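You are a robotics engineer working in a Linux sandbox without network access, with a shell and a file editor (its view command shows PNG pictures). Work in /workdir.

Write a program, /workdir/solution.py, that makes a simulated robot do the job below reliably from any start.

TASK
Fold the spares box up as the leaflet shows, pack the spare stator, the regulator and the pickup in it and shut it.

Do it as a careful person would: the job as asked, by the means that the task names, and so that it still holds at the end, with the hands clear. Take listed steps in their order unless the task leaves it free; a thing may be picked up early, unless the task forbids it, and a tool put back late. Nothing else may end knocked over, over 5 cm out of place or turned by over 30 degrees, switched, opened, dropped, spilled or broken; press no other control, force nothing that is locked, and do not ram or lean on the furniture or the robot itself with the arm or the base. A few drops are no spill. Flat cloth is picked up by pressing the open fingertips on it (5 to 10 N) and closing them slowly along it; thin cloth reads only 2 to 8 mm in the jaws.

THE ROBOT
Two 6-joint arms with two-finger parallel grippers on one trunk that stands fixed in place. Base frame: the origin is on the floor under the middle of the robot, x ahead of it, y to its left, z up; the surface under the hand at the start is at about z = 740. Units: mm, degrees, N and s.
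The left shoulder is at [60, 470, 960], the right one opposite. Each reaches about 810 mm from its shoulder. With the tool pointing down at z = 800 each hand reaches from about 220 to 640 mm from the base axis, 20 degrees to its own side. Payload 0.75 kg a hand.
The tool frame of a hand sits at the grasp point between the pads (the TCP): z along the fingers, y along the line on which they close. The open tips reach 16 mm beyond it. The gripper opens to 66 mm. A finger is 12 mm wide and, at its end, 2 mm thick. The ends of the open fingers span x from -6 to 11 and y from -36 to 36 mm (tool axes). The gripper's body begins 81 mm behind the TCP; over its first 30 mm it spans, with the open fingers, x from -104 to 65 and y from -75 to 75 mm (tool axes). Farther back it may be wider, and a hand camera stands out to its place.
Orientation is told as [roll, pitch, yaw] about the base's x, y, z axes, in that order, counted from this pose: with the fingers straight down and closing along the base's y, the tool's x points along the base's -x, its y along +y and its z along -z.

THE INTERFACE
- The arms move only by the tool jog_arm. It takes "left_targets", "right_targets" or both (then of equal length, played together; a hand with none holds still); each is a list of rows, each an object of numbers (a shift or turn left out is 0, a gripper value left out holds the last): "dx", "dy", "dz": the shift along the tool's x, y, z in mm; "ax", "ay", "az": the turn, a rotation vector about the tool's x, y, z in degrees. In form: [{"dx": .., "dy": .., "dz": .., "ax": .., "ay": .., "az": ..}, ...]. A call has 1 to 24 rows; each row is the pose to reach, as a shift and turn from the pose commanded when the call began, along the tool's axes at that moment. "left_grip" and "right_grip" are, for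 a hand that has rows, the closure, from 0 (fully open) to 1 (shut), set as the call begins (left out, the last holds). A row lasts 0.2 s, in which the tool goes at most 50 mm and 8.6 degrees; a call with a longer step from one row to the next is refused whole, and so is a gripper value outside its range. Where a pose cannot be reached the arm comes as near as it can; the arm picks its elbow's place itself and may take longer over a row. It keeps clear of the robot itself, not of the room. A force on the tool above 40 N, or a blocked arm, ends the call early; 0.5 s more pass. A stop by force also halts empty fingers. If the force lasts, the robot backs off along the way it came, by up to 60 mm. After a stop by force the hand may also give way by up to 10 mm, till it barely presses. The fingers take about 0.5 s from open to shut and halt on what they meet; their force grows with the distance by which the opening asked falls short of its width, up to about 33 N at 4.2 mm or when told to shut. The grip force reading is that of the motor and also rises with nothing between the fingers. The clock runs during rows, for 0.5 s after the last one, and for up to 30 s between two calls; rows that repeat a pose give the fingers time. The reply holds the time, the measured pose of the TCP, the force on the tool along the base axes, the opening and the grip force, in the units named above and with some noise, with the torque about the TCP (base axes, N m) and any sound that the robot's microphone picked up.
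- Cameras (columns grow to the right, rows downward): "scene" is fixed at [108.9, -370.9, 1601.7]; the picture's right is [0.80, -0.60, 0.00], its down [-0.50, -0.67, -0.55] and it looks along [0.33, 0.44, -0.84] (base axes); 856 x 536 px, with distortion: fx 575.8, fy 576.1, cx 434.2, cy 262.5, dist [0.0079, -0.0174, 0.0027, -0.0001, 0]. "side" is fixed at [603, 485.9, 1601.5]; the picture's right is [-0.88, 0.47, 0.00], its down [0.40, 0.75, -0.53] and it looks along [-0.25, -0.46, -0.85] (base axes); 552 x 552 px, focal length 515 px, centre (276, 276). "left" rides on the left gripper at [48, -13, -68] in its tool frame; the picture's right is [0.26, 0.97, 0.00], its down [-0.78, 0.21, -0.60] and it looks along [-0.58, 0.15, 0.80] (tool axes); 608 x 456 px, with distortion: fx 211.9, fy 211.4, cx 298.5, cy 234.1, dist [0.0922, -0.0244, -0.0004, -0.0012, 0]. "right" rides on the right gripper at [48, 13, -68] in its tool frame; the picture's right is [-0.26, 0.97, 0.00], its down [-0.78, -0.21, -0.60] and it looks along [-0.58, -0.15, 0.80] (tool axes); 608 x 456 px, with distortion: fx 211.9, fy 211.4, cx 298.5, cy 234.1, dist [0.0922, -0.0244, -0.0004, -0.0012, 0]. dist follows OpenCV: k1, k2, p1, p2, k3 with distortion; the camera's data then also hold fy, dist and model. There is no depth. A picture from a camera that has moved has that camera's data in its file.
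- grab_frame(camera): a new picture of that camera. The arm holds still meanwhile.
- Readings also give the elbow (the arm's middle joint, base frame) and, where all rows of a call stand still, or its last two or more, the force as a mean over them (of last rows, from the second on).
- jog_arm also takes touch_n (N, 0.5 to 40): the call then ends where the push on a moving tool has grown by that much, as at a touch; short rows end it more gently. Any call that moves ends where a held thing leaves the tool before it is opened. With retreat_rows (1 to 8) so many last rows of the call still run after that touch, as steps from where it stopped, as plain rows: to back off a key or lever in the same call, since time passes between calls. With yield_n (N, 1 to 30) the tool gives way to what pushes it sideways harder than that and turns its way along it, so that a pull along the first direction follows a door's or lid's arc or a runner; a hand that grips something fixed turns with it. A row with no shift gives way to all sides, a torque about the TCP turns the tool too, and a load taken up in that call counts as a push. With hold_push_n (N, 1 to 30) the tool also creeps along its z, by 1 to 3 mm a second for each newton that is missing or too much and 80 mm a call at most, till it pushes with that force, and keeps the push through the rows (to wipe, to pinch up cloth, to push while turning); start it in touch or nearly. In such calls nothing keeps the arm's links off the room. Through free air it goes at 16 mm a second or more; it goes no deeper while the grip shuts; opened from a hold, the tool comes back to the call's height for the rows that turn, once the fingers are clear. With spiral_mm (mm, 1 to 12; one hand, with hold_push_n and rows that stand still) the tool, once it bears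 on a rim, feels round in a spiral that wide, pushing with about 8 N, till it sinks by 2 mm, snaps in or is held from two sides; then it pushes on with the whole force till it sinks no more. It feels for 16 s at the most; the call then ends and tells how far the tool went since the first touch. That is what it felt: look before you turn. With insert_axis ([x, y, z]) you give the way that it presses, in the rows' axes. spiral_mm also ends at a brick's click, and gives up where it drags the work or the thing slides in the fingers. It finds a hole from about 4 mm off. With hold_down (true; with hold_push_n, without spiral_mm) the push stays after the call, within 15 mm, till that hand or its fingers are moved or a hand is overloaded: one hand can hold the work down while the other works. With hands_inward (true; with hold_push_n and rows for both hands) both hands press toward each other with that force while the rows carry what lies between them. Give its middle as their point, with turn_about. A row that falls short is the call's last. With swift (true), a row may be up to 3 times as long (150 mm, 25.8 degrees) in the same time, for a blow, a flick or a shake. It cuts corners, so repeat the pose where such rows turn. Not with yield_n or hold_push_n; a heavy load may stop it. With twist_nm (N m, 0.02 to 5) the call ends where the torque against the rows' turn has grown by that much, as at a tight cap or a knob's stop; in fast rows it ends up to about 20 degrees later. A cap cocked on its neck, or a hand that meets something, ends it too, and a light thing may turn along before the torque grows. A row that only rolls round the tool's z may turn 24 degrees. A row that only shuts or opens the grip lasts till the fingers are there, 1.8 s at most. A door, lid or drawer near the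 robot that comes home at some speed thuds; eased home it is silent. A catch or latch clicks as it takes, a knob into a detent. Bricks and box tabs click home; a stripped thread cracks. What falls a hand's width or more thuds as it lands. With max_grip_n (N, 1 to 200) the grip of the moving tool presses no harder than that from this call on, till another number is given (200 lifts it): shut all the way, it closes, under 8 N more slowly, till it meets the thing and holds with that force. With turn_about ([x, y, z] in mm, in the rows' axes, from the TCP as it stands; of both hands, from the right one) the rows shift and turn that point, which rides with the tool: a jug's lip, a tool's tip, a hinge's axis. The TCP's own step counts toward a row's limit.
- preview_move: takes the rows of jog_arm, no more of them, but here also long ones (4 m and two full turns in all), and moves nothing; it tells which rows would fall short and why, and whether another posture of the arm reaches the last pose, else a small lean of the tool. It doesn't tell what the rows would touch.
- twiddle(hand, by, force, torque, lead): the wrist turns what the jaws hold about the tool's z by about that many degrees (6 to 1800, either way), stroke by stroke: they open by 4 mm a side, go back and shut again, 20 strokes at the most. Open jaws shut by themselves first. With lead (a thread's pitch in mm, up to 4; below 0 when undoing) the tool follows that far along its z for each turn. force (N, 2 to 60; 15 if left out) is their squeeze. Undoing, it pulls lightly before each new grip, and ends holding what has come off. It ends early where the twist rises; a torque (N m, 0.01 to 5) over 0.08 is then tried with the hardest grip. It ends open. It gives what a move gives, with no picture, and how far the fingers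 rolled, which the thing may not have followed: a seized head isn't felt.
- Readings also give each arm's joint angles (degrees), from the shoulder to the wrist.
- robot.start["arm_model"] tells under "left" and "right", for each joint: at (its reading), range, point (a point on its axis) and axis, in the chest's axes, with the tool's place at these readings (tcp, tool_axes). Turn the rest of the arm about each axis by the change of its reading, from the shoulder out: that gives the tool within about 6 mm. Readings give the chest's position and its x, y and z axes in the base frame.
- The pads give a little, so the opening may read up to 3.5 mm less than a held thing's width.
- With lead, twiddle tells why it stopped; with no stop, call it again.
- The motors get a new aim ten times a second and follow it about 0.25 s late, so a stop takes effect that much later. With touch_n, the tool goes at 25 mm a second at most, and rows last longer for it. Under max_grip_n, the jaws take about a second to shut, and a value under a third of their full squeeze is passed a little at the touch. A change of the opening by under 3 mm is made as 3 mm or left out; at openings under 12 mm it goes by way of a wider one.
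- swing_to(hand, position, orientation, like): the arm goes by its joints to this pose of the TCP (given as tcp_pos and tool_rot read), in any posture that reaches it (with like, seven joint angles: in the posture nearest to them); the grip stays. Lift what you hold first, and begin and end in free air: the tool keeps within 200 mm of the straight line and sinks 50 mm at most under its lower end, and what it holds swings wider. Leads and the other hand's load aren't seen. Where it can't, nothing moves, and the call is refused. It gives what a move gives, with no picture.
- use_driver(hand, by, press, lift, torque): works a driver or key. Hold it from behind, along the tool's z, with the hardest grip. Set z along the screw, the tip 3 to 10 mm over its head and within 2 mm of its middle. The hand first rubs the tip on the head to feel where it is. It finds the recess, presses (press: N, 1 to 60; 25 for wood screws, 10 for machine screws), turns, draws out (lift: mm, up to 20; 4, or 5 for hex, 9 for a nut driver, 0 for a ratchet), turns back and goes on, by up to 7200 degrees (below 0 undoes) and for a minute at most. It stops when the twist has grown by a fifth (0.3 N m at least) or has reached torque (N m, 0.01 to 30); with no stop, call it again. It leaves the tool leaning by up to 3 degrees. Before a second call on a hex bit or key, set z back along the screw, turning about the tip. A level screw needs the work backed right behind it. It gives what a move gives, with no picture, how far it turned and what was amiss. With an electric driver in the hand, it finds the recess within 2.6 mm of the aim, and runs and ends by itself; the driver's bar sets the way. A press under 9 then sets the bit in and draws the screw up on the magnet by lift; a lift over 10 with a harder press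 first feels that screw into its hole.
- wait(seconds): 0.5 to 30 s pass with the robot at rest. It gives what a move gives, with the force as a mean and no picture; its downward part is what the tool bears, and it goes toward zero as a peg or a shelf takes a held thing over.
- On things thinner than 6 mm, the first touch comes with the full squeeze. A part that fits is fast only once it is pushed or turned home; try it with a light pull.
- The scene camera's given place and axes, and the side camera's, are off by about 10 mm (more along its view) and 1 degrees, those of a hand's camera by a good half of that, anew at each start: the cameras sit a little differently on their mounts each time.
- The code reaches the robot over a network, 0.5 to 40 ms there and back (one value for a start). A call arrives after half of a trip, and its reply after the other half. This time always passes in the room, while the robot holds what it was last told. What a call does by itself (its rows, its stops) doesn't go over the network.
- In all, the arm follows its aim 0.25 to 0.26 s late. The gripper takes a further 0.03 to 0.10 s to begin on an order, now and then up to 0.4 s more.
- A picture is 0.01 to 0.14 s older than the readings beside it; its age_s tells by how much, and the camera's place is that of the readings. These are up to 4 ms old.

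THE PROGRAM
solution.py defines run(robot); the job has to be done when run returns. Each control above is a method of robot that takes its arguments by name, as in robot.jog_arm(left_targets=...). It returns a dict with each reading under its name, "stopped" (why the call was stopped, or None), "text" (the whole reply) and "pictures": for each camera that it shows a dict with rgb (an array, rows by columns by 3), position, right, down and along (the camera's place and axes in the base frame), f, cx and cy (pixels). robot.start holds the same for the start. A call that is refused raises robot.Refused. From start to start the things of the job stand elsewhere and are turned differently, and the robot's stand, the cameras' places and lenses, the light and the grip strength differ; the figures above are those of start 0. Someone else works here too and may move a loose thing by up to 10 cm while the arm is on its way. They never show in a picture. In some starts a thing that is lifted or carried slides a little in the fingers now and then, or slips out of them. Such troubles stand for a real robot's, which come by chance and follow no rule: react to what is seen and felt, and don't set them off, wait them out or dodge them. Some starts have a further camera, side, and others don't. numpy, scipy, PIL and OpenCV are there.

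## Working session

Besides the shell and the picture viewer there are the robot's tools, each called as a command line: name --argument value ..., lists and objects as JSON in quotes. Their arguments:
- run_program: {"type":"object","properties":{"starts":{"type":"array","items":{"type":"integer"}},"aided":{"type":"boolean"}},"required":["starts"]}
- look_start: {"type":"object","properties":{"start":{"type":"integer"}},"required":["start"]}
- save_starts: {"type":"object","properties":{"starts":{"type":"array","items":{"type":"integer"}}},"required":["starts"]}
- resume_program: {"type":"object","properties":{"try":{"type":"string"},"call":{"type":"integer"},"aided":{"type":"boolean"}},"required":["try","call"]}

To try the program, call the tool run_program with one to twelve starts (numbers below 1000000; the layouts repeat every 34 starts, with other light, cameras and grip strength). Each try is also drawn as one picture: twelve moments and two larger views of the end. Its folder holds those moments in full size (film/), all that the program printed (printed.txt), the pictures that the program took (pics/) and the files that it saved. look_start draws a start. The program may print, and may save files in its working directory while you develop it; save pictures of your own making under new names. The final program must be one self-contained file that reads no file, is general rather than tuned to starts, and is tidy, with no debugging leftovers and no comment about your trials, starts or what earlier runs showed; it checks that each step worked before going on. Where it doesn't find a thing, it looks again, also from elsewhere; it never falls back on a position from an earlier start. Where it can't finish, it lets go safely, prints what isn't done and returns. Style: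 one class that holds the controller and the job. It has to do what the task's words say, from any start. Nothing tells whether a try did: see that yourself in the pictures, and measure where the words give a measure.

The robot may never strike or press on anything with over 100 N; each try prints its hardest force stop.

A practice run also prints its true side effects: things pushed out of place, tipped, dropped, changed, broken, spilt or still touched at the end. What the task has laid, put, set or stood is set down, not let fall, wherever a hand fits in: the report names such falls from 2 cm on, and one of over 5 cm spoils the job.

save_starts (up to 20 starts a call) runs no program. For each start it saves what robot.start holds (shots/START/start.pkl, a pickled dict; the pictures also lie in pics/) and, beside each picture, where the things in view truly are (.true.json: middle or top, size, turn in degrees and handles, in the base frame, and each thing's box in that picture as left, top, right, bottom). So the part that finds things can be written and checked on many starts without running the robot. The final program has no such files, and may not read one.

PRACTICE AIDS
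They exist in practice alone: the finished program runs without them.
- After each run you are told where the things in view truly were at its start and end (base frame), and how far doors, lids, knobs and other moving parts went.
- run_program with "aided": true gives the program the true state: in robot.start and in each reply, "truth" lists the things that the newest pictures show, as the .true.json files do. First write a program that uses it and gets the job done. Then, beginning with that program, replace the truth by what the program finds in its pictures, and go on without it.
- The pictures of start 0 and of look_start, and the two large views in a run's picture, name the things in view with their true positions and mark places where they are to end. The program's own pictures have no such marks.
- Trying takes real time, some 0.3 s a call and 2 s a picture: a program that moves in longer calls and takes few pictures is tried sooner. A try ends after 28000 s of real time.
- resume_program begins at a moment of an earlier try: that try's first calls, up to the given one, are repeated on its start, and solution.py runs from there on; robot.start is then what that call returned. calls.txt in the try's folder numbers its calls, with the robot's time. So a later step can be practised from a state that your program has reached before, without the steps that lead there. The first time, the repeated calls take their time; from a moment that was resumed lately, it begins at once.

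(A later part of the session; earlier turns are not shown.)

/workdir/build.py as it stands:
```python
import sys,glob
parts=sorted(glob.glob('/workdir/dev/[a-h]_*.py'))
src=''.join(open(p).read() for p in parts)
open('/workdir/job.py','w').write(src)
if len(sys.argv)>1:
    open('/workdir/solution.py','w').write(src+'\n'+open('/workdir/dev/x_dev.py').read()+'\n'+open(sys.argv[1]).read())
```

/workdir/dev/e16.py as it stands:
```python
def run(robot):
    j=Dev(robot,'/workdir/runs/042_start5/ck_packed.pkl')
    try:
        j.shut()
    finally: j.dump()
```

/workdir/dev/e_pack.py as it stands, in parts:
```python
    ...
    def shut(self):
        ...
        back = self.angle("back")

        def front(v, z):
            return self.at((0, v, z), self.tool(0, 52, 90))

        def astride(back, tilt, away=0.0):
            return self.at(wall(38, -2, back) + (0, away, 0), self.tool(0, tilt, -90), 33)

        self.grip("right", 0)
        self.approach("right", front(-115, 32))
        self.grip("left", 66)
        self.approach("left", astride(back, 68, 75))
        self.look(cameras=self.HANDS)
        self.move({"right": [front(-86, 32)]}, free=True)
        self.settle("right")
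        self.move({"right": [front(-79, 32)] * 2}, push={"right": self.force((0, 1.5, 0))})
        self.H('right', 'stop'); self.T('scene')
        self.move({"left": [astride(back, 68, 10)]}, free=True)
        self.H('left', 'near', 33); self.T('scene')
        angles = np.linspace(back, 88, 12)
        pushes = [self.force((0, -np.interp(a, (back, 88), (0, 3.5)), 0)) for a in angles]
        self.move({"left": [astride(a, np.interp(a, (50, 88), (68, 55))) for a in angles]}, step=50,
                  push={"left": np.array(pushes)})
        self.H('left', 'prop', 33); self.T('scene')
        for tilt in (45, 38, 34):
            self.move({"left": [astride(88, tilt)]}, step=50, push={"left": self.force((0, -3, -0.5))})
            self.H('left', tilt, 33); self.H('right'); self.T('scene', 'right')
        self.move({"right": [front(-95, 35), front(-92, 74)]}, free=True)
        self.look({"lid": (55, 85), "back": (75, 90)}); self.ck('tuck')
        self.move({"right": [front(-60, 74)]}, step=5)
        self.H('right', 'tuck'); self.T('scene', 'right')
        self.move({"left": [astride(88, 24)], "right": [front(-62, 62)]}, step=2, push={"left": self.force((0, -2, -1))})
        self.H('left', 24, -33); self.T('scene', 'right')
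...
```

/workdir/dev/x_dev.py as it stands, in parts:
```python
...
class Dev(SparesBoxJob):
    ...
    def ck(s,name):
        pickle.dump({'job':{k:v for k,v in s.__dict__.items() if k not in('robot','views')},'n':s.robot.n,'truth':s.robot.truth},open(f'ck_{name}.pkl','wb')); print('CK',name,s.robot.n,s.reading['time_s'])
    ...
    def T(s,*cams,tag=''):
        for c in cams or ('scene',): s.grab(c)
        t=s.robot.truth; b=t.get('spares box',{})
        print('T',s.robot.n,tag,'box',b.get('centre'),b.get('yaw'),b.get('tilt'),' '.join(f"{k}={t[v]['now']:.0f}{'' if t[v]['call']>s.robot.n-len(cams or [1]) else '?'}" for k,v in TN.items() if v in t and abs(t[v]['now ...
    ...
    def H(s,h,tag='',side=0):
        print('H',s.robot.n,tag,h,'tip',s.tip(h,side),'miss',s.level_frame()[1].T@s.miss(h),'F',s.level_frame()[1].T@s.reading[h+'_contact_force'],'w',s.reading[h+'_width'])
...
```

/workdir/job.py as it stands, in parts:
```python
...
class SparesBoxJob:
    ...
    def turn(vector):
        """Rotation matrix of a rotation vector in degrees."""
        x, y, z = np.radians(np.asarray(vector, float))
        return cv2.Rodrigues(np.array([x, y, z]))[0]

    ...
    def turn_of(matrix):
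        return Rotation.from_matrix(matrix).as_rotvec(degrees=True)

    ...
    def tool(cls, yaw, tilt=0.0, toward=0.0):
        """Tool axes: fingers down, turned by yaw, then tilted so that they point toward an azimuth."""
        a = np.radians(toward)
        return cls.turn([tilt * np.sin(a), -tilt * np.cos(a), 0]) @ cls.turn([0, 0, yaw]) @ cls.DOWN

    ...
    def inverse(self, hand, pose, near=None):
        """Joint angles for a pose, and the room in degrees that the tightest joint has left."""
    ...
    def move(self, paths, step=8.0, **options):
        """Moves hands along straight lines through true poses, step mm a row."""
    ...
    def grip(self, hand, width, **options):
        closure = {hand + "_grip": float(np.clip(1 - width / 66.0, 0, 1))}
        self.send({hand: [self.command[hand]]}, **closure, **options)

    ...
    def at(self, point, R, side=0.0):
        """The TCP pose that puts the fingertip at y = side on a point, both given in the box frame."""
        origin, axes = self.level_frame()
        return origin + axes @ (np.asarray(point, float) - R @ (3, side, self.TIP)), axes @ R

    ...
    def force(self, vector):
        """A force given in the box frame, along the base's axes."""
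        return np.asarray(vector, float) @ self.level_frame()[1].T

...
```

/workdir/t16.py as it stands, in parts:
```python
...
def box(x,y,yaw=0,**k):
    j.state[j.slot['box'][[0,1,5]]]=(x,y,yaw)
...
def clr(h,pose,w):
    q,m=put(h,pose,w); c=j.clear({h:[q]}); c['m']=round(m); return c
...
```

resume_program --try "042_start5" --call 672 --aided true

```text
start 5: the program ran to its end; ended at 894 s after 57 calls; force stops 0; side effects: none; picture: runs/044_start5/film.png
truly, at the start (base frame, mm): spares box middle [319.0, 71.0, 741.0], turned 8.0 degrees; spare stator middle [540.0, -284.0, 753.0], turned 108.0 degrees; spares box inside top [318.0, 73.0, 743.0], turned 8.0 degrees; regulator middle [420.0, -217.0, 751.0], turned -24.0 degrees; pickup middle [379.0, -342.0, 750.0], turned 74.0 degrees; spares box inner wall middle [340.0, -87.0, 741.0], turned to -0.0 degrees (shut 90.0, open 0.0); spares box front wall middle [332.0, -31.0, 741.0], turned to -0.0 degrees (shut 90.0, open 0.0); spares box wall top middle [336.0, -59.0, 741.0], turned to -0.0 degrees (shut 90.0, open 0.0); spares box left front ear middle [211.0, -47.0, 741.0], turned to -0.0 degrees (shut 90.0, open 0.0); spares box left side middle [198.0, 55.0, 741.0], turned to -0.0 degrees (shut 90.0, open 0.0); spares box back wall middle [305.0, 172.0, 741.0], turned to -0.0 degrees (shut 90.0, open 0.0); spares box right front ear middle [453.0, -15.0, 741.0], turned to -0.0 degrees (shut 90.0, open 0.0); spares box right side middle [440.0, 87.0, 741.0], turned to 0.0 degrees (shut 90.0, open 0.0); spares box left back ear middle [184.0, 156.0, 741.0], turned to 0.0 degrees (shut 90.0, open 0.0); spares box right back ear middle [426.0, 188.0, 741.0], turned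 to 0.0 degrees (shut 90.0, open 0.0); spares box lid middle [292.0, 268.0, 741.0], turned to 0.0 degrees (shut 90.0, open 0.0)
truly, at the end (base frame, mm): spares box middle [403.0, -135.0, 741.0], turned -4.0 degrees; spare stator middle [361.0, -136.0, 756.0], turned 94.0 degrees; spares box inside top [403.0, -133.0, 743.0], turned -4.0 degrees; regulator middle [445.0, -127.0, 754.0], turned -95.0 degrees; pickup middle [439.0, -184.0, 753.0], turned -5.0 degrees; spares box wall top middle [398.0, -209.0, 793.0], turned to 80.0 degrees (shut 90.0, open 0.0); spares box inner wall middle [398.0, -205.0, 769.0], turned to 99.1 degrees (shut 90.0, open 0.0); spares box front wall middle [398.0, -212.0, 767.0], turned to 89.5 degrees (shut 90.0, open 0.0); spares box lid middle [410.0, -37.0, 850.0], turned to 50.9 degrees (shut 90.0, open 0.0); spares box right side middle [500.0, -142.0, 767.0], turned to 88.6 degrees (shut 90.0, open 0.0); spares box left side middle [306.0, -128.0, 767.0], turned to 88.7 degrees (shut 90.0, open 0.0); spares box lid flap middle [408.0, -69.0, 918.0], turned to 87.0 degrees (shut 90.0, open 0.0); spares box left lid wing middle [315.0, -49.0, 850.0], turned to 84.7 degrees (shut 90.0, open 0.0); spares box back wall middle [410.0, -42.0, 761.0], turned to 48.4 degrees (shut 90.0, open 0.0); spares box right lid wing middle [506.0, -62.0, 850.0], turned to 73.4 degrees (shut 90.0, open 0.0); spares box right back ear middle [477.0, -67.0, 768.0], turned to 89.3 degrees (shut 90.0, open 0.0)
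truly, parts that move: spares box inner wall turns from 90 (shut) to 0 (open) degrees: -0 at the start, -0 to 99.1 on the way, 99.1 at the end; spares box front wall turns from 90 (shut) to 0 (open) degrees: -0 at the start, -0 to 90.5 on the way, 89.5 at the end; spares box wall top turns from 90 (shut) to 0 (open) degrees: -0 at the start, -0 to 80 on the way, 80 at the end; spares box left front ear turns from 90 (shut) to 0 (open) degrees: -0 at the start, -0 to -0 on the way, -0 at the end; spares box left side turns from 90 (shut) to 0 (open) degrees: -0 at the start, -0 to 88.7 on the way, 88.7 at the end; spares box back wall turns from 90 (shut) to 0 (open) degrees: -0 at the start, -0 to 86.7 on the way, 48.4 at the end; spares box right front ear turns from 90 (shut) to 0 (open) degrees: -0 at the start, -0 to -0 on the way, -0 at the end; spares box right side turns from 90 (shut) to 0 (open) degrees: 0 at the start, 0 to 89.7 on the way, 88.6 at the end
   ! 680 ['left'] {'table': 5}
L 682 104 0.55 [407.1 -84.7  -0.4] [405.0, -81.0] 0.0 
H 685 stop right tip [ -1.1 -77.2  32.3] miss [ 1.  -1.9 -0.4] F [-2.4 -1.3  0.9] w 0.0
T 686  box [405.0, -79.0, 741.0] 0.0 0 
   ! 687 ['left'] {'table': 5}
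H 687 near left tip [  1.1 120.8  21. ] miss [-1.2 -1.4 -0.2] F [-1.6  3.   2.3] w 65.9
T 688  box [405.0, -79.0, 741.0] 0.0 0 back=52 lid=61
   ! 689 ['left'] {'table': 5}
H 689 prop left tip [21.6 93.8 48.5] miss [-22.7 -14.4  -9.5] F [-2.8 16.9  4.9] w 65.3
T 690  box [421.0, -91.0, 747.0] -5.0 5 back=66 lid=56 wing+=80
H 691 45 left tip [ 29.8 102.5  45. ] miss [-31.9 -23.2  -6.1] F [-4.  22.3  9.5] w 64.5
H 691  right tip [ 11.4 -93.1  30.6] miss [-11.5  14.    1.3] F [ -1.9 -14.    4.2] w 0.0
T 693  box [427.0, -96.0, 741.0] -7.0 0 
H 694 38 left tip [ 35.4 103.9  51. ] miss [-37.8 -24.6 -12.3] F [-3.7 23.3 13.6] w 64.3
H 694  right tip [ 12.5 -95.3  29.9] miss [-12.5  16.3   2. ] F [ -1.2 -14.9   4.3] w 0.0
T 696  box [431.0, -99.0, 741.0] -9.0 0 back=69 lid=54 wing+=78
H 697 34 left tip [23.8 92.9 53.4] miss [-25.4 -13.5 -14.9] F [-5.5 20.2 13.9] w 64.5
H 697  right tip [ 10.4 -92.2  29.8] miss [-10.4  13.2   2.1] F [ -0.6 -12.4   2.3] w 0.0
T 699  box [424.0, -95.0, 741.0] -6.0 0 back=83 lid=48 wing+=73
L 704 29 0.07 [407.4 -85.1  -3.4] [402.0, -119.0] -3.0 lid=57/46.6 back=83/83.9
CK tuck 704 877.5
H 705 tuck right tip [ -1.5 -60.5  74.7] miss [ 1.5  0.4 -0.8] F [-1.  -1.9  1.4] w 0.0
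T 707  box [402.0, -119.0, 741.0] -3.0 0 
H 708 24 left tip [ 1.6 11.5 87.2] miss [ -1.5   9.  -19.6] F [-3.7  7.9 14.3] w 65.9
T 710  box [403.0, -126.0, 741.0] -4.0 0 back=85 lid=46
T 713  box [403.0, -126.0, 741.0] -4.0 0 
H 714 18 left tip [ 3.   6.2 85.3] miss [ -2.8  11.8 -23.7] F [-2.5  6.9 15.8] w 65.9
T 716  box [403.0, -132.0, 741.0] -4.0 0 
H 717 13 left tip [ 3.7  4.3 84.4] miss [ -3.6  12.1 -28.2] F [-3.9  9.1 18.6] w 65.9
T 719  box [403.0, -134.0, 741.0] -4.0 0 
H 720 10 left tip [ 3.9  3.7 84.3] miss [ -4.   12.  -31.3] F [-5.1 11.3 22.2] w 65.8
T 722  box [403.0, -135.0, 741.0] -4.0 0 back=86
H 723 8 left tip [ 3.9  3.2 84.4] miss [ -4.1  12.1 -33.6] F [-7.7 13.2 27.9] w 65.6
T 725  box [403.0, -135.0, 741.0] -4.0 0 
CK down 725 889.0
T 729  box [403.0, -135.0, 741.0] -4.0 0 back=48 lid=51
```

```bash
cd /workdir; head -14 runs/044_start5/printed.txt | cut -c1-200
```

```text
   ! 680 ['left'] {'table': 5}
L 682 104 0.55 [407.1 -84.7  -0.4] [405.0, -81.0] 0.0 
H 685 stop right tip [ -1.1 -77.2  32.3] miss [ 1.  -1.9 -0.4] F [-2.4 -1.3  0.9] w 0.0
T 686  box [405.0, -79.0, 741.0] 0.0 0 
   ! 687 ['left'] {'table': 5}
H 687 near left tip [  1.1 120.8  21. ] miss [-1.2 -1.4 -0.2] F [-1.6  3.   2.3] w 65.9
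T 688  box [405.0, -79.0, 741.0] 0.0 0 back=52 lid=61
   ! 689 ['left'] {'table': 5}
H 689 prop left tip [21.6 93.8 48.5] miss [-22.7 -14.4  -9.5] F [-2.8 16.9  4.9] w 65.3
T 690  box [421.0, -91.0, 747.0] -5.0 5 back=66 lid=56 wing+=80
H 691 45 left tip [ 29.8 102.5  45. ] miss [-31.9 -23.2  -6.1] F [-4.  22.3  9.5] w 64.5
H 691  right tip [ 11.4 -93.1  30.6] miss [-11.5  14.    1.3] F [ -1.9 -14.    4.2] w 0.0
T 693  box [427.0, -96.0, 741.0] -7.0 0 
H 694 38 left tip [ 35.4 103.9  51. ] miss [-37.8 -24.6 -12.3] F [-3.7 23.3 13.6] w 64.3
```

```bash
cd /workdir; python3 - <<'EOF'
p='dev/e_pack.py'; s=open(p).read()
s=s.replace('''        def astride(back, tilt, away=0.0):
            return self.at(wall(38, -2, back) + (0, away, 0), self.tool(0, tilt, -90), 33)
''','''        def astride(back, tilt=None, away=0.0):
            R = self.tool(0, tilt, -90) if tilt else self.turn([0, 37, 0]) @ self.turn([0, 0, 50]) @ self.tool(0, 90, -90)
            return self.at(wall(39, -3, back) + (0, away, 0), R, 33)
''')
s=s.replace('astride(back, 68, 75)','astride(back, away=75)').replace('astride(back, 68, 10)','astride(back, away=12)')
s=s.replace('astride(a, np.interp(a, (50, 88), (68, 55)))','astride(a)')
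s=s.replace('''        for tilt in (45, 38, 34):''','''        ends = astride(88)[1], astride(88, 56)[1]
        tip = astride(88)[0] + ends[0] @ (3, 33, self.TIP)
        turns = [self.turn(share * self.turn_of(ends[1] @ ends[0].T)) @ ends[0] for share in np.linspace(0, 1, 13)]
        self.move({"left": [(tip - R @ (3, 33, self.TIP), R) for R in turns]}, step=50, push={"left": self.force((0, -3, 0))})
        self.H('left', 'rolled', 33); self.T('scene'); self.ck('rolled')
        for tilt in (48, 41, 35):''')
open(p,'w').write(s)
EOF
python3 build.py dev/e16.py; python3 - <<'EOF'
exec(open('/workdir/t16.py').read().split("if __name__")[0])
R=j.turn([0,37,0])@j.turn([0,0,50])@j.tool(0,90,-90); print(R.round(2))
for bx in (340,405):
  box(bx,-80)
  for pt in ((0,185,25),(0,110,25),(0,80,40)):
    print(bx,pt,clr('left',j.at(pt,R,33),66),j.inverse('left',j.at(pt,R,33)))
  print(j.inverse('left',j.at((0,80,40),j.tool(0,56,-90),33)))
EOF
```

```text
[[-0.5 -0.6  0.6]
 [-0.8  0.  -0.6]
 [ 0.4 -0.8 -0.5]]
340 (0, 185, 25) {'plat': 24, 'table': 7, 'card': 14, 'm': 38} (array([ 52.9,  32.4, 134.1,   7.6, -49.2, 113.9]), np.float64(37.59655296893342))
340 (0, 110, 25) {'plat': 24, 'table': 7, 'card': 14, 'm': 33} (array([ 60.5,  36.5, 120.5,  19.3, -40.5, 107.4]), np.float64(33.49441558006566))
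340 (0, 80, 40) {'plat': 32, 'table': 22, 'card': 29, 'm': 34} (array([ 62.8,  36.1, 114.9,  25.5, -35.4, 102.3]), np.float64(33.86997292705331))
(array([ 47.6,  37.7, 103.3, 102.4,  35. , -42.1]), np.float64(32.31262942516764))
405 (0, 185, 25) {'table': 7, 'card': 14, 'm': 35} (array([ 43.7,  35.1, 124.8,  -3.6, -42.5, 117.2]), np.float64(34.932091016691174))
405 (0, 110, 25) {'table': 7, 'card': 14, 'm': 30} (array([ 51.9,  39.6, 112. ,   8.6, -34.3, 111.2]), np.float64(30.438570824901433))
405 (0, 80, 40) {'table': 22, 'card': 29, 'm': 31} (array([ 54.5,  39.5, 106.6,  14.8, -29.3, 106.6]), np.float64(30.512914631351066))
(array([ 41.7,  43.6,  90.4,  88.1,  38.3, -29.8]), np.float64(26.426957415922175))
```

```bash
cd /workdir; python3 - <<'EOF'
p='dev/e_pack.py'; s=open(p).read()
a=s.index("        def astride"); b=s.index('        self.grip("right", 0)')
s=s[:a]+'''        def astride(back, tilt=52.0, roll=0.0, away=0.0):
            R = self.turn([0, 0, -min(18, roll / 2)]) @ self.tool(-roll, tilt, -90)
            return self.at(wall(39, -3, back) + (0, away + roll / 15, 0), R, 33)

'''+s[b:]
s=s.replace('astride(back, away=75)','astride(back, roll=90, away=70)').replace('astride(back, away=12)','astride(back, roll=90, away=12)')
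s=s.replace('astride(a) for','astride(a, roll=90) for')
a=s.index("        ends = astride"); b=s.index("        self.H('left', 'rolled'")
s=s[:a]+'''        self.move({"left": [astride(88, 52, roll) for roll in range(85, -1, -5)]}, step=50,
                  push={"left": self.force((0, -3, 0))})
'''+s[b:]
s=s.replace("for tilt in (48, 41, 35)","for tilt in (46, 40, 35)")
open(p,'w').write(s)
EOF
python3 build.py dev/e16.py
```

```text
(no output)
```

resume_program --try "042_start5" --call 672 --aided true

```text
start 5: the program ran to its end; ended at 907 s after 63 calls; force stops 0; side effects: none; picture: runs/045_start5/film.png
truly, at the start (base frame, mm): spares box middle [319.0, 71.0, 741.0], turned 8.0 degrees; spare stator middle [540.0, -284.0, 753.0], turned 108.0 degrees; spares box inside top [318.0, 73.0, 743.0], turned 8.0 degrees; regulator middle [420.0, -217.0, 751.0], turned -24.0 degrees; pickup middle [379.0, -342.0, 750.0], turned 74.0 degrees; spares box inner wall middle [340.0, -87.0, 741.0], turned to -0.0 degrees (shut 90.0, open 0.0); spares box front wall middle [332.0, -31.0, 741.0], turned to -0.0 degrees (shut 90.0, open 0.0); spares box wall top middle [336.0, -59.0, 741.0], turned to -0.0 degrees (shut 90.0, open 0.0); spares box left front ear middle [211.0, -47.0, 741.0], turned to -0.0 degrees (shut 90.0, open 0.0); spares box left side middle [198.0, 55.0, 741.0], turned to -0.0 degrees (shut 90.0, open 0.0); spares box back wall middle [305.0, 172.0, 741.0], turned to -0.0 degrees (shut 90.0, open 0.0); spares box right front ear middle [453.0, -15.0, 741.0], turned to -0.0 degrees (shut 90.0, open 0.0); spares box right side middle [440.0, 87.0, 741.0], turned to 0.0 degrees (shut 90.0, open 0.0); spares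 box left back ear middle [184.0, 156.0, 741.0], turned to 0.0 degrees (shut 90.0, open 0.0); spares box right back ear middle [426.0, 188.0, 741.0], turned to 0.0 degrees (shut 90.0, open 0.0); spares box lid middle [292.0, 268.0, 741.0], turned to 0.0 degrees (shut 90.0, open 0.0)
truly, at the end (base frame, mm): spares box middle [401.0, -87.0, 741.0], turned 1.0 degrees; spares box inside top [401.0, -85.0, 743.0], turned 1.0 degrees; spares box wall top middle [403.0, -160.0, 793.0], turned to 80.0 degrees (shut 90.0, open 0.0); spares box front wall middle [403.0, -164.0, 767.0], turned to 89.5 degrees (shut 90.0, open 0.0); spares box lid flap middle [402.0, -152.0, 773.0], turned to 87.7 degrees (shut 90.0, open 0.0); spares box inner wall middle [403.0, -157.0, 769.0], turned to 99.1 degrees (shut 90.0, open 0.0); spares box lid middle [401.0, -80.0, 793.0], turned to 91.9 degrees (shut 90.0, open 0.0); spares box back wall middle [400.0, -9.0, 767.0], turned to 87.5 degrees (shut 90.0, open 0.0); spares box right side middle [498.0, -85.0, 767.0], turned to 89.7 degrees (shut 90.0, open 0.0); spares box left lid wing middle [309.0, -85.0, 774.0], turned to 87.9 degrees (shut 90.0, open 0.0); spares box left side middle [305.0, -88.0, 767.0], turned to 89.5 degrees (shut 90.0, open 0.0); leaflet middle [723.0, 219.0, 873.0], turned -89.0 degrees
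truly, parts that move: spares box inner wall turns from 90 (shut) to 0 (open) degrees: -0 at the start, -0 to 99.1 on the way, 99.1 at the end; spares box front wall turns from 90 (shut) to 0 (open) degrees: -0 at the start, -0 to 89.6 on the way, 89.5 at the end; spares box wall top turns from 90 (shut) to 0 (open) degrees: -0 at the start, -0 to 80 on the way, 80 at the end; spares box left front ear turns from 90 (shut) to 0 (open) degrees: -0 at the start, -0 to -0 on the way, -0 at the end; spares box left side turns from 90 (shut) to 0 (open) degrees: -0 at the start, -0 to 89.5 on the way, 89.5 at the end; spares box back wall turns from 90 (shut) to 0 (open) degrees: -0 at the start, -0 to 90.5 on the way, 87.5 at the end; spares box right front ear turns from 90 (shut) to 0 (open) degrees: -0 at the start, -0 to -0 on the way, -0 at the end; spares box right side turns from 90 (shut) to 0 (open) degrees: 0 at the start, 0 to 89.7 on the way, 89.7 at the end
L 684 91 0.53 [407.3 -84.9  -0.2] [405.0, -81.0] 0.0 
H 688 stop right tip [ -0.3 -77.   32.4] miss [ 0.2 -2.1 -0.5] F [-2.9 -3.1  2.1] w 0.0
T 689  box [405.0, -79.0, 741.0] 0.0 0 
H 690 near left tip [ -1.4 129.4  20.9] miss [ 1.5 -0.6 -0.2] F [-1.8  1.7  2.1] w 65.9
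T 691  box [405.0, -79.0, 741.0] 0.0 0 
H 692 prop left tip [ 1.  84.6 42. ] miss [-0.8  3.1 -1.9] F [-3.6  7.2  2. ] w 65.6
T 693  box [405.0, -79.0, 741.0] 0.0 0 back=90
H 695 rolled left tip [ 1.2 80.4 42.9] miss [-1.6  0.6 -2.7] F [ 3.7  1.5 -3.2] w 65.9
T 696  box [405.0, -80.0, 741.0] 0.0 0 
CK rolled 696 884.9
H 697 46 left tip [-2.3 80.6 41.2] miss [ 1.5  0.4 -1. ] F [-3.7  7.3  2.3] w 65.9
H 697  right tip [  1.7 -77.4  32.1] miss [-1.7 -1.7 -0.2] F [-0.5 -3.2  1.4] w 0.0
T 699  box [405.0, -80.0, 741.0] 0.0 0 lid=52 wing-=86 wing+=88
H 700 40 left tip [-2.2 80.4 41.3] miss [ 1.4  0.6 -1.1] F [-2.3  7.9  1.6] w 65.9
H 700  right tip [  1.8 -77.4  32. ] miss [-1.8 -1.7 -0.1] F [-0.9 -3.5  2.3] w 0.0
T 702  box [405.0, -80.0, 741.0] 0.0 0 lid=59
H 703 35 left tip [-2.  80.3 41.3] miss [ 1.   0.6 -1.3] F [-2.9  8.1  2.9] w 65.9
H 703  right tip [  1.8 -77.5  32. ] miss [-1.8 -1.6 -0.1] F [-1.3 -2.6  0.9] w 0.0
T 705  box [405.0, -80.0, 741.0] 0.0 0 lid=64
L 710 192 0.41 [406.8 -88.6   0.5] [401.0, -86.0] 1.0 lid=68/64.4 back=90/90.2
CK tuck 710 890.7
H 711 tuck right tip [  1.8 -61.3  74.2] miss [-1.8  1.2 -0.3] F [-2.5 -2.5  0.5] w 0.0
T 713  box [401.0, -86.0, 741.0] 1.0 0 flap=107
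H 714 24 left tip [-5.1 18.1 67.7] miss [ 5.3  3.  -0.3] F [-3.5  7.   2.9] w 65.9
T 716  box [401.0, -86.0, 741.0] 1.0 0 lid=77
T 719  box [401.0, -86.0, 741.0] 1.0 0 flap=98
H 720 18 left tip [-4.5 15.2 62.2] miss [ 4.7  3.5 -0.8] F [-3.2  6.1  2.7] w 65.9
T 722  box [401.0, -87.0, 741.0] 1.0 0 lid=83 flap=96
H 723 13 left tip [-4.2 13.3 55.1] miss [4.3 3.7 0.6] F [-2.3  4.7  2.3] w 65.9
T 725  box [401.0, -87.0, 741.0] 1.0 0 lid=90 flap=91
H 726 10 left tip [-4.2 12.8 52. ] miss [4.2 3.5 0.2] F [-3.8  7.5  9.7] w 65.4
T 728  box [401.0, -87.0, 741.0] 1.0 0 lid=92 flap=89
H 729 8 left tip [-4.  12.6 51.8] miss [ 3.8  3.3 -1.9] F [-3.   9.  15.2] w 65.3
T 731  box [401.0, -87.0, 741.0] 1.0 0 
CK down 731 902.5
T 735  box [401.0, -87.0, 741.0] 1.0 0 back=88
```

```bash
cd /workdir; head -14 runs/045_start5/printed.txt | cut -c1-200
```

```text
L 684 91 0.53 [407.3 -84.9  -0.2] [405.0, -81.0] 0.0 
H 688 stop right tip [ -0.3 -77.   32.4] miss [ 0.2 -2.1 -0.5] F [-2.9 -3.1  2.1] w 0.0
T 689  box [405.0, -79.0, 741.0] 0.0 0 
H 690 near left tip [ -1.4 129.4  20.9] miss [ 1.5 -0.6 -0.2] F [-1.8  1.7  2.1] w 65.9
T 691  box [405.0, -79.0, 741.0] 0.0 0 
H 692 prop left tip [ 1.  84.6 42. ] miss [-0.8  3.1 -1.9] F [-3.6  7.2  2. ] w 65.6
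T 693  box [405.0, -79.0, 741.0] 0.0 0 back=90
H 695 rolled left tip [ 1.2 80.4 42.9] miss [-1.6  0.6 -2.7] F [ 3.7  1.5 -3.2] w 65.9
T 696  box [405.0, -80.0, 741.0] 0.0 0 
CK rolled 696 884.9
H 697 46 left tip [-2.3 80.6 41.2] miss [ 1.5  0.4 -1. ] F [-3.7  7.3  2.3] w 65.9
H 697  right tip [  1.7 -77.4  32.1] miss [-1.7 -1.7 -0.2] F [-0.5 -3.2  1.4] w 0.0
T 699  box [405.0, -80.0, 741.0] 0.0 0 lid=52 wing-=86 wing+=88
H 700 40 left tip [-2.2 80.4 41.3] miss [ 1.4  0.6 -1.1] F [-2.3  7.9  1.6] w 65.9
```

View /workdir/runs/045_start5/film.png

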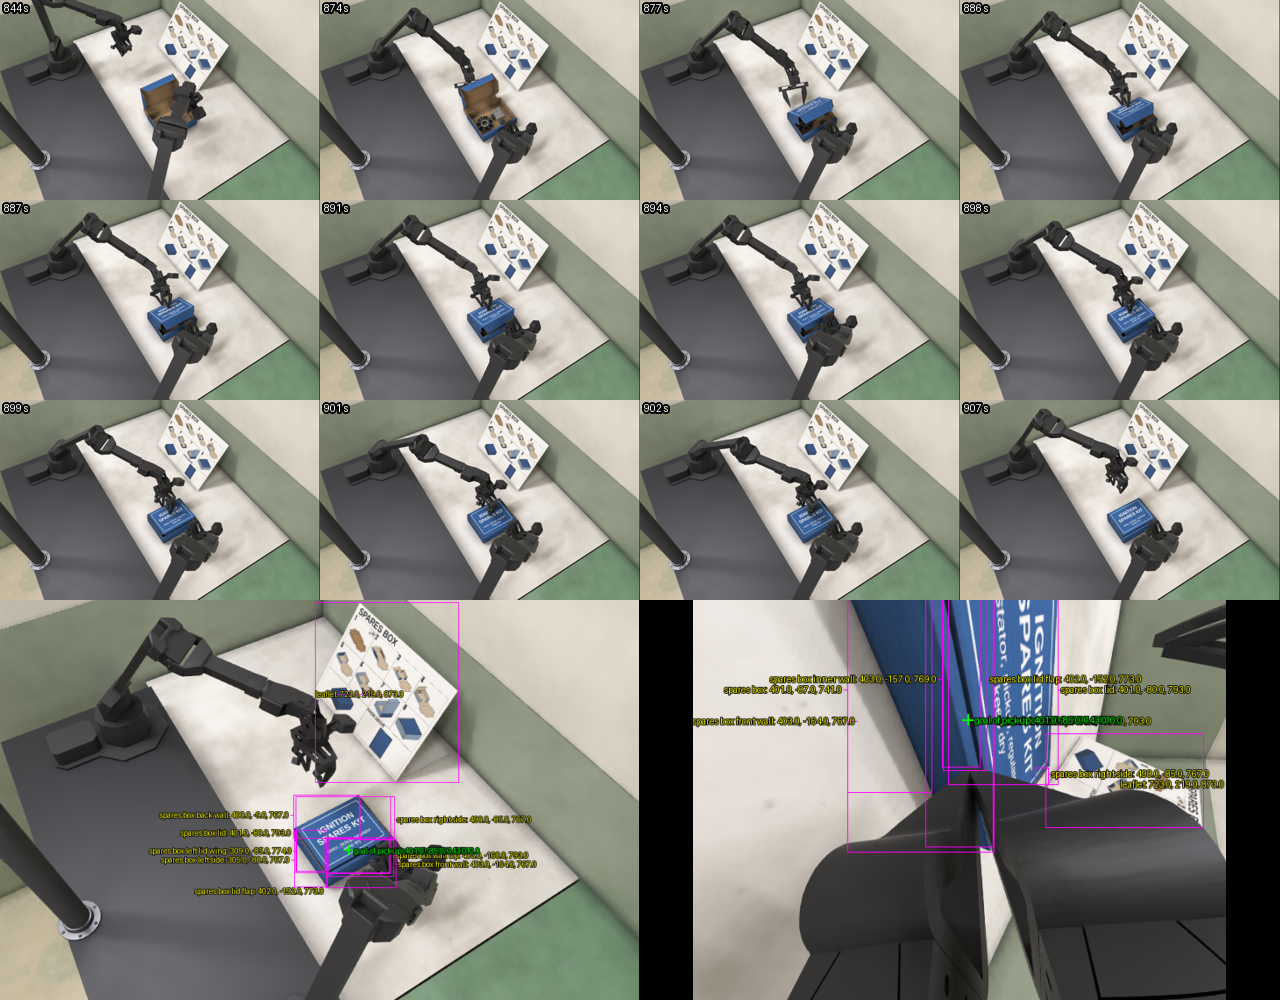

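```bash
cd /workdir; cat util.py; cat t12.py; python3 t12.py 2>&1 | tail -40
```

```text
import pickle,json,numpy as np,cv2,glob
from scipy.spatial.transform import Rotation as Rot
np.set_printoptions(precision=2,suppress=True,linewidth=200)
def load_start(i):
    s=pickle.load(open(f'/workdir/shots/{i}/start.pkl','rb'))
    T={}
    for f in glob.glob(f'/workdir/shots/{i}/pics/*.true.json'):
        for t in json.load(open(f))['things']: T[t['name']]=t
    return s,T
def load_pic(f):
    p=json.load(open(f[:-4]+'.json')); p['rgb']=cv2.imread(f)[:,:,::-1].copy()
    for k in ('position','right','down','along'): p[k]=np.array(p[k])
    return p
def proj(p,X):
    R=np.array([p['right'],p['down'],p['along']]); c=(X-p['position'])@R.T
    x,y=c[...,0]/c[...,2],c[...,1]/c[...,2]
    k1,k2,p1,p2,k3=p.get('dist',np.zeros(5)); r=x*x+y*y; g=1+k1*r+k2*r*r+k3*r**3
    return np.stack([p['f']*(x*g+2*p1*x*y+p2*(r+2*x*x))+p['cx'],p.get('fy',p['f'])*(y*g+p1*(r+2*y*y)+2*p2*x*y)+p['cy']],-1)
def box_pose(T):
    b=T['spares box']; c=np.array(b['centre']); a=np.radians(b['yaw'])
    if 'spares box lid' in T and 'spares box front wall' in T:
        d=np.array(T['spares box lid']['centre'])-T['spares box front wall']['centre']; a=np.arctan2(d[1],d[0])-np.pi/2
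    return c,a
from util import *
import job
class R: pass
ims=[]
xs,ys=np.arange(100,900,2.5),np.arange(-600,700,2.5)
for i in range(34):
    s,T=load_start(i); c,a=box_pose(T)
    r=R(); r.start=s; j=job.SparesBoxJob(r)
    if i==0: print(list(T))
    print(i,c[:2].astype(int),int(np.degrees(a)),*[np.array(T[k]['centre'][:2]).astype(int) if k in T else None for k in ('spare stator','regulator','pickup')])
    v=j.prepare('side',s['pictures']['side']); px=j.table_map(v,xs,ys).astype(np.float32)
    im=cv2.remap(v['rgb'][...,::-1].copy(),px[...,0],px[...,1],cv2.INTER_LINEAR).transpose(1,0,2)[::-1,::-1].copy()
    for x in (200,400,600): y=int((900-x)/2.5); cv2.line(im,(0,y),(520,y),(0,0,255),1)
    cv2.line(im,(280,0),(280,320),(0,0,255),1); cv2.putText(im,str(i),(5,25),0,.9,(0,0,255),2)
    ims.append(cv2.resize(im,(360,222),interpolation=cv2.INTER_AREA))
ims+=[0*ims[0]]
cv2.imwrite('m.png',np.vstack([np.hstack(ims[k:k+5]) for k in range(0,35,5)]))
['spares box', 'spare stator', 'spares box inside', 'regulator', 'pickup', 'spares box left side', 'spares box left back ear', 'spares box inner wall', 'spares box left front ear', 'spares box back wall', 'spares box front wall', 'spares box wall top', 'spares box left lid wing', 'spares box right side', 'spares box lid', 'spares box right back ear']
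0 [370  78] 12 [ 426 -232] [ 302 -238] [ 546 -205]
1 [404  87] 31 [ 602 -245] [ 363 -229] [ 431 -190]
2 [358  72] -13 [ 469 -204] [ 348 -162] [ 269 -272]
3 [406 130] 34 [ 509 -146] [ 347 -235] [ 326 -104]
4 [413  64] 14 [ 529 -360] [ 338 -348] [ 296 -166]
5 [319  71] 7 [ 540 -284] [ 420 -217] [ 379 -342]
6 [326 153] -12 [ 498 -229] [ 518 -107] [288 -97]
7 [334 145] -14 [537 -98] [ 285 -112] [ 372 -123]
8 [368 165] 14 [ 314 -234] [ 380 -119] [293 -90]
9 [437  87] -5 [ 597 -215] [ 446 -191] [ 283 -268]
10 [402 144] -1 [ 562 -126] [425 -99] [ 337 -192]
11 [296 103] 24 [ 420 -254] [ 300 -158] [ 383 -144]
12 [379  93] -178 [ 504 -405] [ 308 -410] [ 532 -262]
13 [401 110] 34 [ 472 -313] [ 333 -311] [ 303 -138]
14 [341  89] -21 [ 427 -413] [ 297 -277] [ 496 -215]
15 [323 100] 10 [551 -97] [ 356 -341] [ 475 -257]
16 [467 244] 33 [ 524 -177] [514 -57] [ 307 -129]
17 [483 232] 6 [539 -62] [ 327 -107] [362 -26]
18 [335 206] 9 [503 -90] [ 291 -180] [439   3]
19 [354  87] 4 [ 615 -140] [ 344 -241] [ 382 -140]
20 [498 253] 22 [ 562 -245] [ 419 -214] [443 -17]
21 [342 137] 7 [ 545 -172] [ 364 -158] [ 423 -305]
22 [389 154] -4 [ 407 -248] [ 317 -140] [ 508 -217]
23 [430 122] 2 [ 599 -248] [ 348 -217] [ 399 -141]
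24 [405 136] 26 [536 -95] [315 -99] [ 334 -261]
25 [373 216] 12 [432 -44] [ 432 -171] [310 -70]
26 [379 133] -2 [ 486 -184] [ 386 -225] [ 379 -114]
27 [385  11] 20 [ 524 -324] [ 374 -292] [ 486 -209]
28 [417  54] 37 [ 587 -237] [ 433 -309] [ 294 -228]
29 [328 116] 19 [ 325 -299] [ 359 -182] [ 484 -172]
30 [381 -17] 35 [ 502 -373] [ 294 -235] [ 337 -368]
31 [402   1] -8 [ 501 -254] [ 375 -245] [ 308 -364]
32 [305  21] 2 [ 473 -271] [ 317 -230] [ 316 -378]
33 [462 182] -10 [ 611 -157] [451 -85] [326 -34]
```

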